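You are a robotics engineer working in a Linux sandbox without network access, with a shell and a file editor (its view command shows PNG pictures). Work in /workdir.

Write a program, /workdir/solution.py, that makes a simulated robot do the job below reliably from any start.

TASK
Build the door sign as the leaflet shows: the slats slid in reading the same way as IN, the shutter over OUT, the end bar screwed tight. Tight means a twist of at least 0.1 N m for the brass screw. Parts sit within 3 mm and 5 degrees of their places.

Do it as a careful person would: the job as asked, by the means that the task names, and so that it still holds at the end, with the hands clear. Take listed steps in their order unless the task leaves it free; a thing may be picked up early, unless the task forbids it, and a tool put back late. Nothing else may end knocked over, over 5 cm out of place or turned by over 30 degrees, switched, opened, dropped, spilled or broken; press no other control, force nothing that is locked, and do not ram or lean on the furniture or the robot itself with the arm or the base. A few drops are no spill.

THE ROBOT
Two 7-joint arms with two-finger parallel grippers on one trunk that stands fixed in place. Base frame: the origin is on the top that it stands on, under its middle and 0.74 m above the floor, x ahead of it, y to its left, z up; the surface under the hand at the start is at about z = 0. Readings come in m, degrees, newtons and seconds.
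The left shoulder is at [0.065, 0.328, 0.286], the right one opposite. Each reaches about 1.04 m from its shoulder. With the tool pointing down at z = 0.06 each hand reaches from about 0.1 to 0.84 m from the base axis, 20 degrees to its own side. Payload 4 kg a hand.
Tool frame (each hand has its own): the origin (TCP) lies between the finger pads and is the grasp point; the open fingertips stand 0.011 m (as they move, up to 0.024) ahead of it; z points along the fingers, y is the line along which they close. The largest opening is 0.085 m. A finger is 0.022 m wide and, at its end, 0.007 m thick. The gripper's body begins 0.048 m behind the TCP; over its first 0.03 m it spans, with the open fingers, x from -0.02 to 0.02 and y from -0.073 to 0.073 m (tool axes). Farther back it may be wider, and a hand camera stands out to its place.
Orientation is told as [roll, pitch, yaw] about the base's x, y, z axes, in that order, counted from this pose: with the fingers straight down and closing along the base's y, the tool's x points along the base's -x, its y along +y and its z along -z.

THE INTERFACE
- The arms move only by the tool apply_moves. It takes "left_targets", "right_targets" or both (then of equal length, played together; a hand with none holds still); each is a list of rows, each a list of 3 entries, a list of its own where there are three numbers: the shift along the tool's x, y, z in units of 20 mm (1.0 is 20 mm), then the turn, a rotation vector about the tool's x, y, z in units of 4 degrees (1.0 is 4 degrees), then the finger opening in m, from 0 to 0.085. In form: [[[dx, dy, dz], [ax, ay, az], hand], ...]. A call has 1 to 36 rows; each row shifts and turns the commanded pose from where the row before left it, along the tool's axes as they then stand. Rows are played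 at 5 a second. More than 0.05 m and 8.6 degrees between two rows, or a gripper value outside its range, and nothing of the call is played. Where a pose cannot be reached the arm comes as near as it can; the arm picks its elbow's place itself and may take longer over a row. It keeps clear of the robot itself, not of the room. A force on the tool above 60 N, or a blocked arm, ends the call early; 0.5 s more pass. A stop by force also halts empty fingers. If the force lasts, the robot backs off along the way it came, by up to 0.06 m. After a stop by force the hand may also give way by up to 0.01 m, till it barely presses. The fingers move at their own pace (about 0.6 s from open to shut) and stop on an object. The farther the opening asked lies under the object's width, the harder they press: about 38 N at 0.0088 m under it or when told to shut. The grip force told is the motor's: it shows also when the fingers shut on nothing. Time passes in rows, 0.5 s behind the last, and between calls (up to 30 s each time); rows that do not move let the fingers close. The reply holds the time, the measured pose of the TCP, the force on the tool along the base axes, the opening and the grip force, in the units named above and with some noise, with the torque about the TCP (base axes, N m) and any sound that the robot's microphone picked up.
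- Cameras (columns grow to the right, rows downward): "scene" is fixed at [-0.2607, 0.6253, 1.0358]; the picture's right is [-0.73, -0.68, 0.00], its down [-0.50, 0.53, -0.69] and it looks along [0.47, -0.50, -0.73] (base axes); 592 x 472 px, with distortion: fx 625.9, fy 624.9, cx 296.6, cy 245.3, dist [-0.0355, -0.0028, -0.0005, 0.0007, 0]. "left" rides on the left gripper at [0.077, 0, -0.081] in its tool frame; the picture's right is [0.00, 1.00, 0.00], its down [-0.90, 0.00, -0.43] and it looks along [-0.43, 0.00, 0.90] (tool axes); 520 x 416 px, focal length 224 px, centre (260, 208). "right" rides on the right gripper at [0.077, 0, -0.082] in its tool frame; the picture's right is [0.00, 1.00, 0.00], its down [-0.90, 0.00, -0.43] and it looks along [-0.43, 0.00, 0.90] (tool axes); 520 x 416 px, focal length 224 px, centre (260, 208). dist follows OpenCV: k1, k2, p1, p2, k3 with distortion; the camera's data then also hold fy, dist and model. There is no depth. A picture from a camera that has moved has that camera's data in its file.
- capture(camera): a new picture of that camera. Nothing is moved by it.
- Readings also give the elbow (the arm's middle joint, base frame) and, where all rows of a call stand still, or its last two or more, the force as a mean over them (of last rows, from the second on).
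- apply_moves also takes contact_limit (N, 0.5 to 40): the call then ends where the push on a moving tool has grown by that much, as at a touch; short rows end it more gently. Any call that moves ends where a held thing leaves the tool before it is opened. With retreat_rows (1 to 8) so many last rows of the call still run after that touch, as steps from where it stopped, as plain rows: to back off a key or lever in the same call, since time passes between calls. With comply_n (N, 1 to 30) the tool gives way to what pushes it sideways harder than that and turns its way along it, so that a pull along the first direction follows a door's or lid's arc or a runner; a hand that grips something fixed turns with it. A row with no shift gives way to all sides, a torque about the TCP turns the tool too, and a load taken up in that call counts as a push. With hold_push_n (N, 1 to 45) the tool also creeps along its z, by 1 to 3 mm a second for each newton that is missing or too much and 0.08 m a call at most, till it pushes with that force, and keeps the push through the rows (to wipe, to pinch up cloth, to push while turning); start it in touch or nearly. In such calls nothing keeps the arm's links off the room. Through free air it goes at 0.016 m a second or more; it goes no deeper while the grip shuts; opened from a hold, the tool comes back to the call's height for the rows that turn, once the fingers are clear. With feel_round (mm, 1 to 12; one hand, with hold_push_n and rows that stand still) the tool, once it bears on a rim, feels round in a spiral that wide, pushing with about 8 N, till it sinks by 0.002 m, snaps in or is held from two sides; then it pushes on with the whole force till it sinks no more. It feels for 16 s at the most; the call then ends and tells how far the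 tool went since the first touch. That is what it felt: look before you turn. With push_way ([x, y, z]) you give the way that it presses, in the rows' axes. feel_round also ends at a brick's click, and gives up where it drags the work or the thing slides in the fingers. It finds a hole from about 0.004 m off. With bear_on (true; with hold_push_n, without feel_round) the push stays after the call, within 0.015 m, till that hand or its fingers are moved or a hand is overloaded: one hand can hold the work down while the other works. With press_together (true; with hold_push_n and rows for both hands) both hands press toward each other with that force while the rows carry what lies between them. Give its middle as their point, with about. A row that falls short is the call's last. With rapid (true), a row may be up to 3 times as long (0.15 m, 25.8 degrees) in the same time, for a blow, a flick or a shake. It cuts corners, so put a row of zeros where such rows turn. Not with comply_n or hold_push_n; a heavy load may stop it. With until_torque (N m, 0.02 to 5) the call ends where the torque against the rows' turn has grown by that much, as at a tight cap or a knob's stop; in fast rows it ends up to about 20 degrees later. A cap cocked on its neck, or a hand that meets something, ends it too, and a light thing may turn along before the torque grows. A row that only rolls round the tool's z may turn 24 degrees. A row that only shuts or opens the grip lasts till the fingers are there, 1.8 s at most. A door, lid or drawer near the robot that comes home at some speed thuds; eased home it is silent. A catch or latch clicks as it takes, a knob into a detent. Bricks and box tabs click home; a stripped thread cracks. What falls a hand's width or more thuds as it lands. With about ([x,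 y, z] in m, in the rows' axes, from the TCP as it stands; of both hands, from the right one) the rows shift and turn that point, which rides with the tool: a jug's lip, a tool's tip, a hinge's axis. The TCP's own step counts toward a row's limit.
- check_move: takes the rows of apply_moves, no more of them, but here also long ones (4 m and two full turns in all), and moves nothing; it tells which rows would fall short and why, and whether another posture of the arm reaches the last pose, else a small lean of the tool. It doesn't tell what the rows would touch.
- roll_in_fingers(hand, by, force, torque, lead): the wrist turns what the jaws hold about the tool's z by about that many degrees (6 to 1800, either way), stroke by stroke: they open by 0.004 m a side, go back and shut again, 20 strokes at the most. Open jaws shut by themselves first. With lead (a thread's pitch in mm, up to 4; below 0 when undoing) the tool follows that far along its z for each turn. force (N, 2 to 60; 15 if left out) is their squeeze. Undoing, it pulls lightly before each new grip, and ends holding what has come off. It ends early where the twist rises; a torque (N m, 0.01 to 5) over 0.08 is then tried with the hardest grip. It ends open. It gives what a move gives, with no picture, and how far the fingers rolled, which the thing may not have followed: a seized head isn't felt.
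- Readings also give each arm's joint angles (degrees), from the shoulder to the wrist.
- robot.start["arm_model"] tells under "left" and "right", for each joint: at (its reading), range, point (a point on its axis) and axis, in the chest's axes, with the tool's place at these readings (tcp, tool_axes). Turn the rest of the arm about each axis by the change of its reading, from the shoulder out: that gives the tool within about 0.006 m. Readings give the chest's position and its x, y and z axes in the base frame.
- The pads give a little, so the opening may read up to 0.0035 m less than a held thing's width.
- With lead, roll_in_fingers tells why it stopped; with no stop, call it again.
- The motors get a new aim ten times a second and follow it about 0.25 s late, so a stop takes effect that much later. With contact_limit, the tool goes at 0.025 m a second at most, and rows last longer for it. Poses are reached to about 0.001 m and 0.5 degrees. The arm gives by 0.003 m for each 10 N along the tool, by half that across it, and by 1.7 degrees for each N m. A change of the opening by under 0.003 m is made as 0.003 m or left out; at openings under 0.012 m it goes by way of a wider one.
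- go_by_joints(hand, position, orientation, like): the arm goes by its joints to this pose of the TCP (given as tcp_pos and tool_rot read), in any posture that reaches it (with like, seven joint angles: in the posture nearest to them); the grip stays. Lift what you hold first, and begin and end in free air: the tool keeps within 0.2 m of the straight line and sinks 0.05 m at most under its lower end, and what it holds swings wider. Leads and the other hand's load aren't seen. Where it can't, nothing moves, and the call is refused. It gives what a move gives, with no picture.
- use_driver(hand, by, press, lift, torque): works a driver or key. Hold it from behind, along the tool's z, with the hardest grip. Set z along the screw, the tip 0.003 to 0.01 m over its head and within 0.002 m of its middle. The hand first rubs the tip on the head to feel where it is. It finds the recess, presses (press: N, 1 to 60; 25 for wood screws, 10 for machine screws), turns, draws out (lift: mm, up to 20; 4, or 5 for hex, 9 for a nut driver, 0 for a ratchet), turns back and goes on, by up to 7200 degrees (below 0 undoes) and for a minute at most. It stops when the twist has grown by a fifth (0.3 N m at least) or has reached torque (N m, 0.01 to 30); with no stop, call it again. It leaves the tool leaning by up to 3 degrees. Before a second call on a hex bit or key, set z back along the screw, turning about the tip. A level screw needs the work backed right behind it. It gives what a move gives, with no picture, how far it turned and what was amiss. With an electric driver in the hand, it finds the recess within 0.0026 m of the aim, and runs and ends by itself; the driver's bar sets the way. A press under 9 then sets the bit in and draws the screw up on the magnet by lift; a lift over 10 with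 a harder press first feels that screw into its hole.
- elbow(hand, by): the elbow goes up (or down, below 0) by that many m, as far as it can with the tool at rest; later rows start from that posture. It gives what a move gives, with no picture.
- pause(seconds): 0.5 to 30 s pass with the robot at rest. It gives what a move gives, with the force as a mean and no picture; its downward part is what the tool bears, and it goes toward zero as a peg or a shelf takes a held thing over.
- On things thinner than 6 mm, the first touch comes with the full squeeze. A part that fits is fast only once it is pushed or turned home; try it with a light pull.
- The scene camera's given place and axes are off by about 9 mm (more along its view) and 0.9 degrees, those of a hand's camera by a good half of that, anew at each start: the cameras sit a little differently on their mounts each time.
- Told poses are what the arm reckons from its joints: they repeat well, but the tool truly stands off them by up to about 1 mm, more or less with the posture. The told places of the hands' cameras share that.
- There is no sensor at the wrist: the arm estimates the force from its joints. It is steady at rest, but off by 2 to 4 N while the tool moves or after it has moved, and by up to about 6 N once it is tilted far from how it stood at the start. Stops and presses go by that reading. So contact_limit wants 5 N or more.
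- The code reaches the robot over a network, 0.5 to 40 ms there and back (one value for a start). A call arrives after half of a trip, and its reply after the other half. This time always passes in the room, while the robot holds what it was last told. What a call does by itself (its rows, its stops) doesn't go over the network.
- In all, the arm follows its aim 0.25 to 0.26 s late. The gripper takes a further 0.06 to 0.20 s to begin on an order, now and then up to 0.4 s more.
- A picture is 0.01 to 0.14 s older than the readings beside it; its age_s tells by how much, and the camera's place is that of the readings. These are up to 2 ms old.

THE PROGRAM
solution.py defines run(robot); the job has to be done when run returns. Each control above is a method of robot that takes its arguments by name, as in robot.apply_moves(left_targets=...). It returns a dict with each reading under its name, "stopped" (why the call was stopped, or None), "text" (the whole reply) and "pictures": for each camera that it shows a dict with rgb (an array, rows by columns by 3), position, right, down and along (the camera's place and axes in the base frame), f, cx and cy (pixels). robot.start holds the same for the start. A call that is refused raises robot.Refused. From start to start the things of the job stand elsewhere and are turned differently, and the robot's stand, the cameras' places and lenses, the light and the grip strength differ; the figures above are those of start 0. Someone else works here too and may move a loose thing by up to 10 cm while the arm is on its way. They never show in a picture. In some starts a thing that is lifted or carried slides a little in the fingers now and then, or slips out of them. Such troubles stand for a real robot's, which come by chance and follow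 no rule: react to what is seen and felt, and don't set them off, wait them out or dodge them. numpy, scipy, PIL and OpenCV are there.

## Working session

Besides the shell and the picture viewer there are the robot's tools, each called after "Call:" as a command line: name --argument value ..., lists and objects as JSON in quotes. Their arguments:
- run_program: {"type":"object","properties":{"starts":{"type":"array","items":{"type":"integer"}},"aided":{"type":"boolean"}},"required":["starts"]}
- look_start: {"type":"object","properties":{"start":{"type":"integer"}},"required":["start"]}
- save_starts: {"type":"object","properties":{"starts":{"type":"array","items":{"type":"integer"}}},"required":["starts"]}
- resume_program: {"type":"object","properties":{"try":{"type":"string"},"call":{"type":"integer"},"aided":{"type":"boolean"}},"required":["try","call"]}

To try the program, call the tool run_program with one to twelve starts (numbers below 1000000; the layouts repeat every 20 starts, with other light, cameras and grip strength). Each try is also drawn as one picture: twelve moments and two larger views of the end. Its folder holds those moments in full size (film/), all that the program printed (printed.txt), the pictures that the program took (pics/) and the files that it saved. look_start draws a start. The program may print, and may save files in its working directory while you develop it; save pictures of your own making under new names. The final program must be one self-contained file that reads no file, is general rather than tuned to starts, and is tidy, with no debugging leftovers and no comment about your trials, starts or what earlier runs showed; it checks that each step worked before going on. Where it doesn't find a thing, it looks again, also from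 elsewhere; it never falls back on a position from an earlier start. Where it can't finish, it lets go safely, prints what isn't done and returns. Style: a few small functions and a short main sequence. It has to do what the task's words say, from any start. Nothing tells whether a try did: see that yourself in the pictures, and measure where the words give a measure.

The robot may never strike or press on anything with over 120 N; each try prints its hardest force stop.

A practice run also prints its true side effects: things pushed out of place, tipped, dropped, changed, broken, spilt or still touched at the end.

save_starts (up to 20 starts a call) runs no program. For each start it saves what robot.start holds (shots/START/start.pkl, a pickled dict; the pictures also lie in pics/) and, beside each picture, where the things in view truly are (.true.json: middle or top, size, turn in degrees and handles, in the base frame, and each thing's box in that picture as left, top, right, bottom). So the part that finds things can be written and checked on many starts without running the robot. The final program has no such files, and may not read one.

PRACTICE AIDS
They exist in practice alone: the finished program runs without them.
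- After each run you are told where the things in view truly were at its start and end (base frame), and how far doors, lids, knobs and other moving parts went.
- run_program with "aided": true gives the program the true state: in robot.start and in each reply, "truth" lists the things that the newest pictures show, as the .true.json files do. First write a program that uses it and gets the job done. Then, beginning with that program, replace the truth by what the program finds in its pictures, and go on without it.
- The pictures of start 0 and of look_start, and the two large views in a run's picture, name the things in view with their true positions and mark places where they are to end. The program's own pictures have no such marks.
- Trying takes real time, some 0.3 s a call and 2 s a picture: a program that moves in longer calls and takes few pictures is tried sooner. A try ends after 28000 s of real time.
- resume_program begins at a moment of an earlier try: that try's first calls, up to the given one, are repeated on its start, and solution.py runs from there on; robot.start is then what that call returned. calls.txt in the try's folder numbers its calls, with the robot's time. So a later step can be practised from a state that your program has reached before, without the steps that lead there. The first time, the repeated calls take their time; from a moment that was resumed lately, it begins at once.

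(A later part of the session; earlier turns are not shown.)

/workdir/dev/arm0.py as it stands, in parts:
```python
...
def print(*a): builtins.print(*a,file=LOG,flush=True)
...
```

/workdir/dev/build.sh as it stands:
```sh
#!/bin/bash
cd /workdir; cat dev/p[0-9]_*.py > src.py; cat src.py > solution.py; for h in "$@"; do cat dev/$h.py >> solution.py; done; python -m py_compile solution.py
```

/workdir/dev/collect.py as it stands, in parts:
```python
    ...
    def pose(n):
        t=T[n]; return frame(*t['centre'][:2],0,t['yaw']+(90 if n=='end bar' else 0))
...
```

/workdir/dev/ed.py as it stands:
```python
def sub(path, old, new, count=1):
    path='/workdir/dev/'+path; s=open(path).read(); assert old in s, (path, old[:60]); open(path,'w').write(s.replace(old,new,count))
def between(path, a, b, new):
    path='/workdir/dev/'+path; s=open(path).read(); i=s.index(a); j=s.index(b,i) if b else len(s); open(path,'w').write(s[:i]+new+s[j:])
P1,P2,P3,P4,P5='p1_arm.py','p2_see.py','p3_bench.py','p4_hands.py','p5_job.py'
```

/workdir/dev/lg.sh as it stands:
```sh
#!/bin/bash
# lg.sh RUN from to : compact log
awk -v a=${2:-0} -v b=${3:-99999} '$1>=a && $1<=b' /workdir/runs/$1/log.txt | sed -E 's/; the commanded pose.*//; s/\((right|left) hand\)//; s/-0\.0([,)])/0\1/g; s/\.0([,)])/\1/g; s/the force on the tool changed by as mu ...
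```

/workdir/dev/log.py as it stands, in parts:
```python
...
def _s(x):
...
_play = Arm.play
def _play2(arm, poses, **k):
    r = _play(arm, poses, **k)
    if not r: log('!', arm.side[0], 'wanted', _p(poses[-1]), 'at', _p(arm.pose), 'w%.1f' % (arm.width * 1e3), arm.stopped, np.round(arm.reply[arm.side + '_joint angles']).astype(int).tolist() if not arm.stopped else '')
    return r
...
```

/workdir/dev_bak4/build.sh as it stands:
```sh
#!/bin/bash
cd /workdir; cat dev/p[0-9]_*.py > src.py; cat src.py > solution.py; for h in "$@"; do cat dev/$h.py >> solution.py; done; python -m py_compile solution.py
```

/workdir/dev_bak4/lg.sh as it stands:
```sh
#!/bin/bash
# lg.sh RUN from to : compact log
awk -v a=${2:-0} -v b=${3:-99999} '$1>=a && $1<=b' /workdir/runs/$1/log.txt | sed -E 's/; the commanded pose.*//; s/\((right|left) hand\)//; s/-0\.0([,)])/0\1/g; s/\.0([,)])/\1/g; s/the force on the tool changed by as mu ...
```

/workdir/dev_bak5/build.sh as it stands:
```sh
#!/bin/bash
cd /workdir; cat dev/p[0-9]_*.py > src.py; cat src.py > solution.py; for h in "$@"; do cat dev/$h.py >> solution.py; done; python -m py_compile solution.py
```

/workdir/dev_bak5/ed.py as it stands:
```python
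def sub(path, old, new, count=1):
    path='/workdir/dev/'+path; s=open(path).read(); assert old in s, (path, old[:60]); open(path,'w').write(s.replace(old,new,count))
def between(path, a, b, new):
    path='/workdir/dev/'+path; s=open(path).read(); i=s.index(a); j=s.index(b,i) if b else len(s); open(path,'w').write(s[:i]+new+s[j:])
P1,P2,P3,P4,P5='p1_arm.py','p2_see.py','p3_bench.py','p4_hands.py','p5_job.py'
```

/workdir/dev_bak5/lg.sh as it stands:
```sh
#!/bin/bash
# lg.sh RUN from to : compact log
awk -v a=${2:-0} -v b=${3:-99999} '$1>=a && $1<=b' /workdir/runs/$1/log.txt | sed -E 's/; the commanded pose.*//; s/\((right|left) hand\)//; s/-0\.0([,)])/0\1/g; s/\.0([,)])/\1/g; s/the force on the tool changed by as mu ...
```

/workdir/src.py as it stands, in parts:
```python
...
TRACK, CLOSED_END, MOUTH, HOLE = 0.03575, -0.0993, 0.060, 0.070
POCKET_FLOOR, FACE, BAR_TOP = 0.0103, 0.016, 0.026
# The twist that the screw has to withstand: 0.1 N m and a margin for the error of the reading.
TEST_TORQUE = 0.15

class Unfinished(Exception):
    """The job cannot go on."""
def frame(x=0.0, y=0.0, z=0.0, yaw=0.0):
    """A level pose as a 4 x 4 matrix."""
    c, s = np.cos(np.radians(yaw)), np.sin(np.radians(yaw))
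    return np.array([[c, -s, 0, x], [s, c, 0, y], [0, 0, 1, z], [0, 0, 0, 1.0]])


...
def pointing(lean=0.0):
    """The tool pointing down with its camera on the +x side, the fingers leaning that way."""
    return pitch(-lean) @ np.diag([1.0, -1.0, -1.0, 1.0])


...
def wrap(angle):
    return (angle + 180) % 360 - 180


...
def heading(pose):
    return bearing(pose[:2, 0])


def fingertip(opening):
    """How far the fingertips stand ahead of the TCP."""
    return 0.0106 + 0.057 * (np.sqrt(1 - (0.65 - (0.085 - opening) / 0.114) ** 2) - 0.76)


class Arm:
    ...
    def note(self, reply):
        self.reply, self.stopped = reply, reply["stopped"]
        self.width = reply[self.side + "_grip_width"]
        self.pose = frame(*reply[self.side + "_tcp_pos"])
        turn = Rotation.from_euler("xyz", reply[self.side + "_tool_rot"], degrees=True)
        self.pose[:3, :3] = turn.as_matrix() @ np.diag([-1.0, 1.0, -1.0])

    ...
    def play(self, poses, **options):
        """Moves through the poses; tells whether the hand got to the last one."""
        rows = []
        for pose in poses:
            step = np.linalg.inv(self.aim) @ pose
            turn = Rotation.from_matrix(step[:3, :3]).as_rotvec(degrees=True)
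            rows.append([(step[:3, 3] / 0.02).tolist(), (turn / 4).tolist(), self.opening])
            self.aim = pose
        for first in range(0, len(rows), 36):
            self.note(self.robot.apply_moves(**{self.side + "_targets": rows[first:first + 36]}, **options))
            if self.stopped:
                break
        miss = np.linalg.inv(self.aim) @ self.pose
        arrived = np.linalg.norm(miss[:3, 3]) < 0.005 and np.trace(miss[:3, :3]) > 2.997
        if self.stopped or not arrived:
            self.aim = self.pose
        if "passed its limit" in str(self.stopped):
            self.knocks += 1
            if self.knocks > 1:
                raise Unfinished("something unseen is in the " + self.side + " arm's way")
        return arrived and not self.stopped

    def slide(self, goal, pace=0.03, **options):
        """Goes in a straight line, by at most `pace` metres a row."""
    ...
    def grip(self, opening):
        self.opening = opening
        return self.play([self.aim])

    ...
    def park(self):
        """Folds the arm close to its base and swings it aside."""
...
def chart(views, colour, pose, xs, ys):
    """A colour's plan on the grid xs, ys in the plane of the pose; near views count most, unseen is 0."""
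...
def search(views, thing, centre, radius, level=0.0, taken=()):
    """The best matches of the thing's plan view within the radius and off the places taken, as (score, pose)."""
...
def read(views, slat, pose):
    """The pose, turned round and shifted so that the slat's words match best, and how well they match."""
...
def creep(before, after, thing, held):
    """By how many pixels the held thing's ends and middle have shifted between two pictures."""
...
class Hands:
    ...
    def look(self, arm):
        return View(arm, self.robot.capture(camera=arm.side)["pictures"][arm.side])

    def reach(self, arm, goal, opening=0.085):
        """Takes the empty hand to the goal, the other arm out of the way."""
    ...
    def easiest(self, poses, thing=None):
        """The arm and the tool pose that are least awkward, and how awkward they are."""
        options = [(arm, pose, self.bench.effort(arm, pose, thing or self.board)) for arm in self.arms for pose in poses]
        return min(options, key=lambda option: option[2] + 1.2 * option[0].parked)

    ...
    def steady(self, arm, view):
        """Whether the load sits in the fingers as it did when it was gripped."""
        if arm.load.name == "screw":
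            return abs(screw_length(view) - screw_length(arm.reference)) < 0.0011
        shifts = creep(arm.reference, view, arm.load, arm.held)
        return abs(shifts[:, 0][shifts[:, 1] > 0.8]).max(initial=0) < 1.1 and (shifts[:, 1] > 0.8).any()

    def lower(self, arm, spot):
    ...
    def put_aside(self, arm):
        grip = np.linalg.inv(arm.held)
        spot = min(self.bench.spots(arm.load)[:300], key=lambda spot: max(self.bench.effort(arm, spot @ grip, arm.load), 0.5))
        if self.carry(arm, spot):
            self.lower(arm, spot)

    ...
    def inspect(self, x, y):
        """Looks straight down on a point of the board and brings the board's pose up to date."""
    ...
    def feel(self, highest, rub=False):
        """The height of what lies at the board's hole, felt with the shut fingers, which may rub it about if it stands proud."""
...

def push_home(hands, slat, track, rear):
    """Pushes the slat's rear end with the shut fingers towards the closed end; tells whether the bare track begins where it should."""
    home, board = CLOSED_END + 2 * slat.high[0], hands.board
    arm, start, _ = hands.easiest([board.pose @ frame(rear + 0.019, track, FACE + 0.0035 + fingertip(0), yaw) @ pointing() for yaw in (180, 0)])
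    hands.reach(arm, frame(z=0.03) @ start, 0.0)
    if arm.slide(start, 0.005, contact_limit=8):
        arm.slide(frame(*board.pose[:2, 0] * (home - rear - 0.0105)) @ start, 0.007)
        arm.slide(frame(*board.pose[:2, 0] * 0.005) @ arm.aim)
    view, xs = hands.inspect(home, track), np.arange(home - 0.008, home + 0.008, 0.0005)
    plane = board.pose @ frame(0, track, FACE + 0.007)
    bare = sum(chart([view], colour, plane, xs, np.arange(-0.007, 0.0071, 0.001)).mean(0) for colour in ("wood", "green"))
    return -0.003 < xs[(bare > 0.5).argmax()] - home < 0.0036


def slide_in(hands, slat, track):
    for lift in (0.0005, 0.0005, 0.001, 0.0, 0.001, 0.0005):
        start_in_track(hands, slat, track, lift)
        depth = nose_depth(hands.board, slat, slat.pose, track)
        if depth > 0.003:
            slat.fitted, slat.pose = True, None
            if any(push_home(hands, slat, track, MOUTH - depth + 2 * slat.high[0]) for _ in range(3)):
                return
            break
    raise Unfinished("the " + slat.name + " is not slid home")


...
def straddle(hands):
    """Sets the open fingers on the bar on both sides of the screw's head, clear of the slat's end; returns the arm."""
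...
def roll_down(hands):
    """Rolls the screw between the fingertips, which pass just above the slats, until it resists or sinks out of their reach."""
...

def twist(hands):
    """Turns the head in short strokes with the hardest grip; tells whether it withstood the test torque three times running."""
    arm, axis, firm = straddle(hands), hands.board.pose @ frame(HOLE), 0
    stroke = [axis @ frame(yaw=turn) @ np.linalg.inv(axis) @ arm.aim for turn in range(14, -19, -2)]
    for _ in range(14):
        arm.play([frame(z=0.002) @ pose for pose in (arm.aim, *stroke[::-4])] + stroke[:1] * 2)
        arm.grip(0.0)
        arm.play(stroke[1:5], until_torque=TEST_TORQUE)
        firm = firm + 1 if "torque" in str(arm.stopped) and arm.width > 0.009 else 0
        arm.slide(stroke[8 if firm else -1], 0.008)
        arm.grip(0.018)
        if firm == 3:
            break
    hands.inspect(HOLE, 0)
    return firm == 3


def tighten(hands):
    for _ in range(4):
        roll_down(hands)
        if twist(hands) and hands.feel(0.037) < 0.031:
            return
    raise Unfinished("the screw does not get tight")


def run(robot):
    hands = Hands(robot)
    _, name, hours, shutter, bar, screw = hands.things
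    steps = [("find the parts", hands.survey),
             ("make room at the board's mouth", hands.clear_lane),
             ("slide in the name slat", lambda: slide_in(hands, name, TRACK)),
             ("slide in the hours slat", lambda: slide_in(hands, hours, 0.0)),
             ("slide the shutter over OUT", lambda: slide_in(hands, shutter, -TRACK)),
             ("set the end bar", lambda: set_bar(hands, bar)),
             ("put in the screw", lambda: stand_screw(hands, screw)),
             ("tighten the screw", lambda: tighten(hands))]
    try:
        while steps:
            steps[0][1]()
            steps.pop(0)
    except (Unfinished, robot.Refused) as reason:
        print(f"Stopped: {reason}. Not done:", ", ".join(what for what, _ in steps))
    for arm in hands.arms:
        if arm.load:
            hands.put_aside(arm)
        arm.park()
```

```bash
cd /workdir
cat > dev/x2.py <<'EOF'


def trial(hands):
    def rel():
        hands.look(arm)
        return int(wrap(_T['brass screw']['yaw'] - _T['door sign board']['yaw']))
    def at(t, z=0):
        H = hands.board.pose @ frame(HOLE)
        return frame(z=z) @ H @ frame(yaw=t) @ frame(0.006, 0, low[2, 3], flip) @ pointing()
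    global log
    quiet = log
    hands.inspect(HOLE, 0)
    arm = straddle(hands)
    low = arm.aim
    flip = 180 * (abs(wrap(heading(low) - heading(hands.board.pose))) > 90)
    log = lambda *a: None
    for stroke in range(16):
        arm.opening = 0.018
        arm.play([frame(z=.003) @ arm.aim]); arm.slide(at(14, .003)); arm.slide(at(14), .002)
        arm.grip(0.0068)
        g = arm.reply['left_gripper_force']
        h0 = heading(arm.pose)
        arm.play([at(t) for t in range(10, -19, -4)], until_torque=0.1)
        hit = '%.0f%s' % (wrap(h0 - heading(arm.pose)), '*' * bool(arm.stopped))
        arm.slide(at(-18))
        quiet(g, hit, 'Mz', arm.reply['left_moment'][2], rel(), 'board', _T['door sign board']['yaw'])
        arm.grip(0.018)
    log = quiet
EOF
dev/build.sh log resume x2
```

```text
(no output)
```

Call:
resume_program --try "027_start0" --call 341 --aided true

```text
start 0: the program ran to its end; ended at 891 s after 133 calls; force stops 0; side effects: none; picture: runs/035_start0/film.png
truly, at the start (base frame, m): door sign board middle [0.21, 0.083, 0.012], turned -88.0 degrees; name slat middle [0.468, 0.16, 0.006], turned -90.0 degrees; hours slat middle [0.373, 0.062, 0.006], turned 118.0 degrees; shutter middle [0.34, -0.152, 0.011], turned 117.0 degrees; end bar middle [0.478, -0.025, 0.008], turned 7.0 degrees; brass screw middle [0.382, 0.208, 0.004], turned 147.0 degrees; screw holder middle [0.418, -0.135, 0.009], turned -90.0 degrees; leaflet middle [0.632, 0.07, 0.133], turned -90.0 degrees; cross screwdriver middle [0.218, 0.29, 0.015], turned -156.0 degrees; letter c middle [0.441, 0.401, 0.008], turned -104.0 degrees; mug middle [0.65, -0.31, 0.048], turned 130.0 degrees; letter e middle [0.433, 0.48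, 0.008], turned -84.0 degrees; letter i middle [0.441, 0.56, 0.008], turned -110.0 degrees
truly, at the end (base frame, m): door sign board middle [0.21, 0.093, 0.012], turned -90.0 degrees; name slat middle [0.246, 0.113, 0.022], turned -89.0 degrees; hours slat middle [0.21, 0.113, 0.022], turned -90.0 degrees; shutter middle [0.174, 0.152, 0.027], turned 90.0 degrees; end bar middle [0.21, 0.023, 0.018], turned -90.0 degrees; brass screw middle [0.21, 0.023, 0.017], turned 130.0 degrees; screw holder middle [0.418, -0.135, 0.009], turned -90.0 degrees; cross screwdriver middle [0.218, 0.29, 0.015], turned -156.0 degrees; leaflet middle [0.632, 0.07, 0.133], turned -90.0 degrees
```

```bash
cd /workdir; W=450 dev/lg.sh $(ls runs | tail -1)
```

```text
281 750 follow [v281] OK s0.88 (208.5,92.8,0,-89) true(-0.2,1.5,12,0) tilt0
281 750 inspect 0.07 0 -> v281 na(-19.4,35.3,22,0) ho(-18,-0.7,22,0) sh(-59.6,-36,27,180) en(71,-1.2,18,90) sc(70,-0.2,17,-16)
284 758 ! l wanted (209.9,16.8,47.1,-89) at (210.6,16.7,50,-88.7) w19.7 stopped in row 6 : TOUCH
291 764 21.3 20* Mz 0.05 -46 board -90.0
299 773 21.9 32 Mz 0.0 -79 board -89.0
307 782 21.1 32 Mz -0.04 -110 board -89.0
315 790 20.7 32 Mz 0.03 -131 board -89.0
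323 799 21.3 8* Mz 0.05 -135 board -89.0
331 807 21.5 1* Mz 0.04 -136 board -90.0
339 815 21.4 2* Mz 0.01 -136 board -90.0
347 823 20.3 1* Mz -0.09 -136 board -90.0
355 831 21.4 4* Mz -0.04 -137 board -90.0
363 839 22.0 2* Mz -0.02 -138 board -90.0
371 848 21.8 1* Mz -0.04 -138 board -90.0
379 856 20.5 2* Mz 0.0 -138 board -90.0
387 864 22.4 1* Mz 0.02 -139 board -90.0
395 874 21.7 32 Mz -0.01 -140 board -89.0
403 882 21.0 32 Mz 0.01 -139 board -90.0
411 890 20.9 7* Mz 0.12 -140 board -90.0
412 891 END na(-20,36,22,1) ho(-20,0,22,0) sh(-59,-36,27,180) en(70,0,18,90) sc(70,0,17,-140)
```

```bash
cd /workdir/dev
python3 - <<'EOF'
from ed import *
between(P5,'def twist(hands):','def run(robot):','''def twist(hands):
    """Turns the head in four short strokes with the hardest grip; tells in how many it withstood the test torque."""
    arm, axis, firm = straddle(hands), hands.board.pose @ frame(HOLE), 0

    def turned(pose, angles):
        return [axis @ frame(yaw=angle) @ np.linalg.inv(axis) @ pose for angle in angles]

    stroke = turned(arm.aim, range(14, -19, -4))
    for _ in range(4):
        arm.play([frame(z=0.002) @ pose for pose in (arm.aim, *stroke[::-2])] + stroke[:1] * 2)
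        arm.grip(0.0)
        arm.play(stroke[1:], until_torque=TEST_TORQUE)
        if "torque" in str(arm.stopped) and arm.width > 0.009:
            arm.play(turned(arm.aim, (-3, -6)))
            firm += 1
        arm.grip(0.018)
    hands.inspect(HOLE, 0)
    return firm


def tighten(hands):
    for _ in range(3):
        roll_down(hands)
        firm = [0]
        while len(firm) < 8:
            firm.append(twist(hands))
            if sum(firm[-2:]) >= 7 and hands.feel(0.037) < 0.031:
                return
    raise Unfinished("the screw does not get tight")


''')
sub(P1,'TEST_TORQUE = 0.15','TEST_TORQUE = 0.12')
sub(P5,'''    """Pushes the slat's rear end with the shut fingers towards the closed end; tells whether the bare track begins where it should."""
    home, board = CLOSED_END + 2 * slat.high[0], hands.board
    arm, start, _ = hands.easiest([board.pose @ frame(rear + 0.019, track, FACE + 0.0035 + fingertip(0), yaw) @ pointing() for yaw in (180, 0)])
    hands.reach(arm, frame(z=0.03) @ start, 0.0)
    if arm.slide(start, 0.005, contact_limit=8):
        arm.slide(frame(*board.pose[:2, 0] * (home - rear - 0.0105)) @ start, 0.007)
        arm.slide(frame(*board.pose[:2, 0] * 0.005) @ arm.aim)
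    view, xs = hands.inspect(home, track), np.arange(home - 0.008, home + 0.008, 0.0005)
    plane = board.pose @ frame(0, track, FACE + 0.007)
    bare = sum(chart([view], colour, plane, xs, np.arange(-0.007, 0.0071, 0.001)).mean(0) for colour in ("wood", "green"))
    return -0.003 < xs[(bare > 0.5).argmax()] - home < 0.0036
''','''    """Pushes the slat with the shut fingers over the gap to the closed end, until the bare track begins where it should."""
    home, board = CLOSED_END + 2 * slat.high[0], hands.board
    for _ in range(3):
        arm, start, _ = hands.easiest([board.pose @ frame(home + gap + 0.019, track, FACE + 0.0035 + fingertip(0), yaw) @ pointing() for yaw in (180, 0)])
        hands.reach(arm, frame(z=0.03) @ start, 0.0)
        if arm.slide(start, 0.005, contact_limit=8):
            arm.slide(frame(*board.pose[:2, 0] * -(gap + 0.0105)) @ start, 0.007)
            arm.slide(frame(*board.pose[:2, 0] * 0.005) @ arm.aim)
        view, xs = hands.inspect(home, track), np.arange(home - 0.008, home + 0.008, 0.0005)
        plane = board.pose @ frame(0, track, FACE + 0.007)
        bare = sum(chart([view], colour, plane, xs, np.arange(-0.007, 0.0071, 0.001)).mean(0) for colour in ("wood", "green"))
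        if -0.003 < xs[(bare > 0.5).argmax()] - home < 0.0036:
            return
    raise Unfinished("the " + slat.name + " does not go home")
''')
sub(P5,'def push_home(hands, slat, track, rear):','def push_home(hands, slat, track, gap):')
sub(P5,'''            if any(push_home(hands, slat, track, MOUTH - depth + 2 * slat.high[0]) for _ in range(3)):
                return
            break
    raise Unfinished("the " + slat.name + " is not slid home")''','''            return push_home(hands, slat, track, MOUTH - depth - CLOSED_END)
    raise Unfinished("the " + slat.name + " does not enter its track")''')
between(P5,'''             ("tighten the screw"''',None,'') if False else None
s=open(P5).read()
s=s[:s.index('             ("tighten the screw"')]+'''             ("tighten the screw", lambda: tighten(hands)),
             ("make sure that the shutter still covers OUT", lambda: push_home(hands, shutter, -TRACK, 0.012))]
    try:
        while steps:
            steps[0][1]()
            steps.pop(0)
    except (Unfinished, robot.Refused) as reason:
        print(f"Stopped: {reason}. Not done:", ", ".join(what for what, _ in steps))
    hands.withdraw()
'''
open(P5,'w').write(s)
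s=open(P4).read()
s+='''
    def withdraw(self):
        """Lays down whatever is held and takes the arms clear of the work."""
        for arm in self.arms:
            try:
                if arm.load:
                    self.put_aside(arm)
                arm.park()
            except (Unfinished, self.robot.Refused) as reason:
                print(f"The {arm.side} arm stays where it is: {reason}.")
'''
open(P4,'w').write(s)
EOF
cd ..; dev/build.sh log; for s in 0 3 8 11 15; do echo == $s; grep -E "carry -> False|pick -> False|steady.*False|find |put_aside|feel ->|^.{10} *! " runs/025_start$s/log.txt | awk '$1<='$(grep -m1 tighten runs/025_start$s/log.txt | awk '{print $1}') | grep -v "changed by as much" | sed -E 's/ +/ /g' | cut -c1-110; done
```

```text
== 0
 69 160 ! r wanted (60.0,-505.0,220.0,-180.0) at (53.3,-500.8,217.2,179.5) w36.0 None [-6, -35, 51, 137, 28, 6
 95 213 put_aside R
 124 264 ! l wanted (216.8,-124.1,73.5,-88.1) at (217.2,-125.6,68.3,-88.0) w0.0 None [44, 49, -45, 96, 42, 53,
 173 360 ! l wanted (210.5,1.8,60.2,-178.9) at (386.8,-32.4,58.6,-112.6) w0.0 stopped in row 5 (left hand): th
 174 361 find end bar
 183 371 carry -> False 
 201 402 feel -> 0.02568 
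 216 430 ! r wanted (476.5,211.9,52.9,150.0) at (422.2,207.5,52.8,28.3) w0.0 stopped in row 9 (right hand): th
 217 431 find screw
 226 440 carry -> False 
 279 520 feel -> 0.03478 
== 3
 81 175 ! r wanted (60.0,-505.0,220.0,-180.0) at (56.5,-502.0,217.8,179.4) w36.0 None [-8, -32, 51, 136, 27, 6
 146 314 put_aside R
 220 434 feel -> 0.02608 
 243 476 ! l wanted (395.1,-241.2,53.0,-149.1 p50) at (400.2,-243.2,92.7,-150.1 p49) w24.4 stopped in row 3 (l
 266 527 feel -> 0.03528 
== 8
 93 197 ! r wanted (341.9,-0.5,53.9,151.2) at (360.3,34.9,52.7,139.6) w0.0 stopped in row 9 (right hand): the 
 94 198 find hours slat
 103 209 carry -> False 
 149 287 put_aside L
 167 318 steady L v167 -> False [[-1.25, 0.72], [3.0, 0.63], [-1.75, 0.73], [-2.0, 0.84], [-2.25, 0.97]] true(
 167 318 put_aside L
 189 349 ! l wanted (243.1,17.7,60.0,150.6) at (243.9,12.6,59.7,150.7) w36.0 None [15, 60, -76, 119, 70, 65, 8
 222 411 feel -> 0.02588 
 246 446 put_aside L
 278 502 feel -> 0.03518 
== 11
 59 127 ! r wanted (68.0,203.9,220.0,29.1) at (101.7,204.1,180.3,5.0) w85.2 None [88, 36, 5, 79, -3, 64, -78]
 122 232 steady R v122 -> False [[0.0, 0.99], [-0.25, 0.68], [0.0, 0.61], [6.25, 0.24], [7.75, 0.92]] true(-0.
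 125 236 put_aside R
 143 261 steady R v143 -> False [[-2.0, 0.97], [-2.25, 0.68], [-1.75, 0.54], [-2.5, 0.61], [-1.25, 0.93]] true
 143 261 put_aside R
 148 269 find shutter
 223 385 feel -> 0.02588 
 287 481 put_aside L
 289 486 ! l wanted (521.6,-199.1,67.7,0.0) at (328.9,-127.6,67.2,-12.8 p-12) w0.0 stopped in row 17 (left han
 290 487 find screw
 299 497 carry -> False 
 344 571 feel -> 0.03528 
== 15
 85 186 put_aside R
 121 260 ! l wanted (199.9,-53.8,113.0,169.8) at (203.0,-54.9,108.8,170.0) w60.5 None [31, 45, -61, 108, 48, 5
 121 260 find shutter
 130 272 pick -> False 
 142 293 put_aside L
 158 321 steady L v158 -> False [[-0.25, 0.81], [3.5, 0.81], [0.0, 0.85], [0.0, 0.9], [0.0, 0.99]] true(-0.6,-
 158 321 put_aside L
 174 348 steady L v174 -> False [[-8.0, 0.94], [-7.75, 0.68], [-6.5, 0.46], [-6.25, 0.84], [-3.75, 0.95]] true
 174 348 put_aside L
 177 356 find shutter
 186 367 carry -> False 
 196 385 steady L v196 -> False [[-6.5, 0.98], [-1.0, 0.69], [-3.5, 0.75], [-1.25, 0.86], [-2.0, 0.89]] true(-
 196 385 put_aside L
 212 405 steady L v212 -> False [[-3.0, 0.99], [-3.25, 0.76], [-2.75, 0.65], [3.5, 0.72], [-1.5, 0.84]] true(0
 212 405 put_aside L
 265 502 feel -> 0.02628 
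 281 534 put_aside L
 321 604 feel -> 0.03578 
```

```bash
cd /workdir; W=230 dev/lg.sh 025_start15 110 232 | grep -v route; W=200 dev/lg.sh 025_start0 122 128;  W=200 dev/lg.sh 025_start8 187 196
```

```text
115 234 follow [v115] OK s0.79 (218.5,78.5,0,8.9) true(-0.6,-0.4,12,0.1) tilt0
115 234 inspect 0.0593 0 -> v115 na(-19.7,35.5,22,0) ho(-20.2,0.2,22,0) sh(-38.6,-128.5,11,161) sc(78.5,-137,4,62)
115 234 push_home OK 
115 234 start_in_track shutter -0.03575 0.0005
115 234 fetch shutter [(105.5,-35.8,44.5,180)]
115 234 pick L shutter (0,0,28,0)
121 260 ! l wanted (199.9,-53.8,113,169.8) at (203,-54.9,108.8,170) w60.5 None [31, 45, -61, 108, 48, 57, 75]
121 260 find shutter
130 272 follow [v124,v127,v130] OK s0.90 (219.1,77.8,0,8.8) true(-1.1,0.4,12,0.2) tilt0
130 272 locate [v124,v127,v130] shutter [0.2, -0.054] 0.25 0.22 True OK (200.4,-54.7,0,169.8) true(0.3,0.4,11,0.2) tilt0
130 272 pick NO 
130 272 pick L shutter (0,0,28,0)
132 280 locate [v132] shutter [0.2, -0.055] 0.13 OK (201.3,-53.7,0,169.7) true(1,1.6,11,0.3) tilt0
132 280 confirm v132 shutter OK s0.85 (201.3,-53.7,0,169.7) true(1.1,1.6,11,0.3) tilt0
134 282 confirm v134 shutter OK s0.80 (200.3,-54.6,0,169.5) true(0.3,0.5,11,0.5) tilt0
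137 285 confirm v137 shutter OK s0.64 (200.7,-52.8,0,169.2) true(0.7,0.3,11,-0.2) tilt0
137 285 pick OK 
137 285 carry L (350.3,61.9,14.6,-171.2)
139 290 carry OK 
140 290 confirm v140 board OK s0.83 (218.9,77.7,0,8.8) true(-0.9,0.5,12,0.2) tilt0
140 290 steady L v140 OK [[0, 0.99], [6.75, 0.38], [0, 0.85], [2, 0.5], [-0.25, 0.91]] true(0.9,-0.7,10.9,-1) tilt 0
140 290 fetch -> [L,(105.5,-35.8,16.5,180)] 
142 293 put_aside L
142 293 carry L (188.9,-72.3,0,0)
144 301 carry OK 
144 301 lower L (188.9,-72.3,0,0)
148 306 start_in_track shutter -0.03575 0.0005
148 306 fetch shutter [(105.5,-35.8,44.5,180)]
148 306 pick L shutter (0,0,28,180)
150 312 locate [v150] shutter [0.189, -0.072] 0.13 OK (188.4,-69.8,0,-0.2) true(-0.4,-1.2,11,0.2) tilt0
150 312 confirm v150 shutter OK s0.85 (188.4,-69.8,0,-0.2) true(-0.4,-1.2,11,0.2) tilt0
152 313 confirm v152 shutter OK s0.68 (187.9,-71,0,-0.1) true(0.1,0,11,0.1) tilt0
155 316 confirm v155 shutter OK s0.68 (187.8,-69.6,0,0.2) true(-0.8,-0.4,11,-0.2) tilt0
155 316 pick OK 
155 316 carry L (349.9,61.7,16.1,8.8)
157 321 carry OK 
158 321 confirm v158 board OK s0.89 (218.5,77.7,0,8.7) true(-0.5,0.4,12,0.3) tilt0
158 321 steady L v158 NO [[-0.25, 0.81], [3.5, 0.81], [0, 0.85], [0, 0.9], [0, 0.99]] true(-0.6,-0.1,10.7,0.3) tilt 0
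158 321 put_aside L
158 321 carry L (188.5,-72.3,0,180)
160 328 carry OK 
160 328 lower L (188.5,-72.3,0,180)
164 333 pick L shutter (0,0,28,0)
166 338 locate [v166] shutter [0.189, -0.072] 0.13 OK (186.8,-69.7,0,179.4) true(0.8,1.3,11,0.6) tilt0
166 338 confirm v166 shutter OK s0.82 (186.8,-69.7,0,179.5) true(0.8,1.3,11,0.5) tilt0
168 340 confirm v168 shutter OK s0.70 (186.3,-70.7,0,179.7) true(0.3,0.3,11,0.3) tilt0
171 343 confirm v171 shutter OK s0.61 (186.2,-69.3,0,179.3) true(0.2,-0.3,11,-0.3) tilt0
171 343 pick OK 
171 343 carry L (350.5,61.8,17.3,-171.3)
173 348 carry OK 
174 348 confirm v174 board OK s0.89 (218.8,77.8,0,8.7) true(-0.7,0.3,12,0.3) tilt0
174 348 steady L v174 NO [[-8, 0.94], [-7.75, 0.68], [-6.5, 0.46], [-6.25, 0.84], [-3.75, 0.95]] true(0,0.1,4.1,0.5) tilt 2
174 348 put_aside L
174 348 carry L (188.8,-72.2,0,0)
177 356 find shutter
186 367 follow [v180,v183,v186] OK s0.85 (219.2,77.5,0,8.6) true(-1.1,0.7,12,0.4) tilt0
186 367 locate [v180,v183,v186] shutter [0.189, -0.072] 0.25 0.22 True OK (185.6,-71.2,0,176.5) true(0.6,-0.2,11,179.5) tilt0
186 367 carry NO 
186 367 pick L shutter (0,0,28,0)
188 375 locate [v188] shutter [0.186, -0.071] 0.13 OK (186,-70.3,0,176.1) true(0.9,0.8,11,179.9) tilt0
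188 375 confirm v188 shutter OK s0.86 (185.9,-70.3,0,176.1) true(0.8,0.8,11,179.9) tilt0
190 376 confirm v190 shutter OK s0.60 (185.7,-71.3,0,176.4) true(0.7,-0.3,11,179.6) tilt0
193 380 confirm v193 shutter OK s0.66 (185.4,-70.9,0,176.6) true(0.4,0.1,11,179.4) tilt0
193 380 pick OK 
193 380 carry L (351.2,61.4,16.7,-171.4)
195 385 carry OK 
196 385 confirm v196 board OK s0.89 (218.6,77.7,0,8.8) true(-0.5,0.3,12,0.2) tilt0
196 385 steady L v196 NO [[-6.5, 0.98], [-1, 0.69], [-3.5, 0.75], [-1.25, 0.86], [-2, 0.89]] true(-0.2,0.3,6.5,-179.6) tilt 2
196 385 put_aside L
196 385 carry L (188.6,-72.3,0,180)
198 389 carry OK 
198 389 lower L (188.6,-72.3,0,180)
200 392 ! l wanted (186,-72.3,28.1,-180) at (184,-72.1,32.8,-179.8) w24.8 stopped in row 6 : TOUCH
202 394 pick L shutter (0,0,28,0)
204 395 locate [v204] shutter [0.189, -0.072] 0.13 OK (186.9,-70.7,0,-179.9) true(0.9,1.3,11,179.9) tilt0
204 395 confirm v204 shutter OK s0.88 (186.9,-70.7,0,-180) true(0.9,1.3,11,180) tilt0
206 397 confirm v206 shutter OK s0.65 (186.3,-72,0,179.8) true(0.3,0,11,-179.8) tilt0
209 400 confirm v209 shutter OK s0.60 (186.7,-71.2,0,179.6) true(0.7,-0.2,11,-179.6) tilt0
209 400 pick OK 
209 400 carry L (348.4,61.5,16.8,-171.2)
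211 405 carry OK 
212 405 confirm v212 board OK s0.87 (218.8,77.7,0,8.7) true(-0.7,0.4,12,0.3) tilt0
212 405 steady L v212 NO [[-3, 0.99], [-3.25, 0.76], [-2.75, 0.65], [3.5, 0.72], [-1.5, 0.84]] true(0.6,0.1,8.7,-179.7) tilt 1
212 405 put_aside L
212 405 carry L (188.8,-72.3,0,0)
214 411 carry OK 
214 411 lower L (188.8,-72.3,0,0)
216 414 ! l wanted (189.1,-72.3,28,0) at (188.8,-72.9,30.2,-0.1) w24.8 stopped in row 6 : TOUCH
218 417 pick L shutter (0,0,28,180)
220 422 locate [v220] shutter [0.189, -0.072] 0.13 OK (189.7,-71.6,0,-0.3) true(-0.7,-0.4,11,-179.7) tilt0
220 422 confirm v220 shutter OK s0.88 (189.7,-71.6,0,-0.3) true(-0.7,-0.4,11,-179.7) tilt0
222 424 confirm v222 shutter OK s0.70 (189,-72.6,0,-0.2) true(0,0.6,11,-179.8) tilt0
225 427 confirm v225 shutter OK s0.59 (188.7,-73.2,0,-0.5) true(-0.7,0.2,11,-179.5) tilt0
225 427 pick OK 
225 427 carry L (348,61.4,17.2,8.7)
227 432 carry OK 
228 432 confirm v228 board OK s0.89 (218.7,77.9,0,8.7) true(-0.6,0.2,12,0.3) tilt0
228 432 steady L v228 OK [[-0.25, 0.86], [7, 0.76], [0, 0.92], [0, 0.84], [0, 0.99]] true(-0.4,0.6,10.1,-179.6) tilt 0
228 432 fetch -> [L,(105.5,-35.8,16.5,0)] 
232 437 follow [v232] OK s0.81 (212.8,76.9,0,8.7) true(5.3,0.3,12,0.3) tilt0
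232 437 steady L v232 OK [[0, 0.98], [6.75, 0.72], [0, 0.9], [0, 0.82], [0, 0.99]] true(-0.3,0.7,10.8,-179.5) tilt 0
124 264 ! l wanted (216.8,-124.1,73.5,-88.1) at (217.2,-125.6,68.3,-88) w0.0 None [44, 49, -45, 96, 42, 53, -18]
187 347 follow [v187] OK s0.88 (211,72.3,0,-29.5) true(-19.1,-0.8,12,0.5) tilt0
187 347 steady L v187 OK [[0, 0.87], [3, 0.63], [0.25, 0.81], [0.5, 0.83], [0, 0.98]] true(0.2,-0.4,10.5,-0.7) tilt 1
189 349 ! l wanted (243.1,17.7,60,150.6) at (243.9,12.6,59.7,150.7) w36.0 None [15, 60, -76, 119, 70, 65, 83]
189 349 push_home shutter -0.03575 0.09998
```

```bash
cd /workdir; grep -h "steady" runs/02[2-5]_start*/log.txt | sed -E 's/ +/ /g' | python3 -c "
import sys,re,ast
n=0
for l in sys.stdin:
    m=re.search(r'-> (True|False) (\[[\d.,]+\])?(\[\[.*\]\]) true\(([^)]*)\) tilt (\S+)',l)
    if not m or m.group(2): continue
    c=ast.literal_eval(m.group(3)); t=[float(x) for x in m.group(4).split(' p')[0].split(',')]; n+=1
    big=[s for s,k in c if k>.8 and abs(s)>=.75]
    if m.group(1)=='False' or big or int(m.group(5))>1: print(m.group(1)[0],' '.join('%5.2f/%2d'%(s,k*100) for s,k in c),t[:3],m.group(5))
print(n)
"
```

```text
F  0.00/92 -3.00/97 -4.50/92 -5.50/94 -6.00/82 [-0.4, 0.4, 1.2] 0
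F  2.50/48 -4.25/30  0.25/23  0.25/33 -0.75/70 [10.7, -0.2, 4.5] 31
F -0.50/56 -0.25/34 -8.00/28 -8.00/28  0.00/61 [11.3, -0.1, 4.0] 29
T -0.25/76  0.00/98  0.00/85  0.00/99  1.00/85 [-1.3, 0.7, 6.0] 0
F  0.00/94 -2.25/98 -3.25/94 -3.75/95 -4.25/82 [0.5, 0.5, 2.8] 0
F  0.25/91 -2.50/97 -4.50/94 -5.75/96 -6.75/95 [-0.0, -0.4, 1.3] 0
F  0.00/90  2.25/98  0.75/95 -1.75/93 -4.25/90 [-0.5, -0.3, 5.6] 3
T -0.25/93  0.25/99  0.00/97 -0.25/98 -0.75/92 [-0.2, 0.0, 5.7] 1
F -0.25/89  1.75/98  0.50/94 -1.25/94 -3.00/93 [-0.8, -0.6, 5.2] 2
F -0.25/91  1.00/99  0.25/96 -0.75/96 -2.00/94 [-0.5, -0.7, 6.3] 2
F -0.25/91  1.75/99  0.50/95 -1.25/93 -3.50/93 [-0.4, -0.8, 5.4] 3
F  0.00/99 -0.25/68  0.00/61  6.25/24  7.75/92 [-0.1, -0.2, 11.2] 0
F -2.00/97 -2.25/68 -1.75/54 -2.50/61 -1.25/93 [0.1, -0.4, 9.7] 0
F -0.25/81  3.50/81  0.00/85  0.00/90  0.00/99 [-0.6, -0.1, 10.7] 0
F -8.00/94 -7.75/68 -6.50/46 -6.25/84 -3.75/95 [-0.0, 0.1, 4.1] 2
F -6.50/98 -1.00/69 -3.50/75 -1.25/86 -2.00/89 [-0.2, 0.3, 6.5] 2
F -3.00/99 -3.25/76 -2.75/65  3.50/72 -1.50/84 [0.6, 0.1, 8.7] 1
F -1.25/72  3.00/63 -1.75/73 -2.00/84 -2.25/97 [-0.3, -0.2, 9.4] 1
98
```

```bash
cd /workdir/dev; python3 - <<'EOF'
from ed import *
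sub(P4,'''        shifts = creep(arm.reference, view, arm.load, arm.held)
        return abs(shifts[:, 0][shifts[:, 1] > 0.8]).max(initial=0) < 1.1 and (shifts[:, 1] > 0.8).any()
''','''        shifted = [abs(shift) > 0.9 for shift, match in creep(arm.reference, view, arm.load, arm.held) if match > 0.8]
        return sum(shifted) < min(2, len(shifted))
''')
sub(P1,'''        miss = np.linalg.inv(self.aim) @ self.pose
        arrived = np.linalg.norm(miss[:3, 3]) < 0.005 and np.trace(miss[:3, :3]) > 2.997
''','''        if not self.stopped and np.linalg.norm((self.aim - self.pose)[:3, 3]) > 0.0015:
            self.note(self.robot.apply_moves(**{self.side + "_targets": [[[0, 0, 0], [0, 0, 0], self.opening]] * 5}))
        miss = np.linalg.inv(self.aim) @ self.pose
        arrived = np.linalg.norm(miss[:3, 3]) < 0.005 and np.trace(miss[:3, :3]) > 2.997
''')
s=open('log.py').read()
s=s.replace("""    r = _play(arm, poses, **k)
""","""    n0 = _N[0]; r = _play(arm, poses, **k)
    if _N[0] - n0 > -(-len(poses) // 36) and r: log('settled', _s((arm.pose - arm.aim)[:3, 3] * 1e3))
""")
open('log.py','w').write(s)
EOF
cd ..; dev/build.sh log
```

```text
(no output)
```

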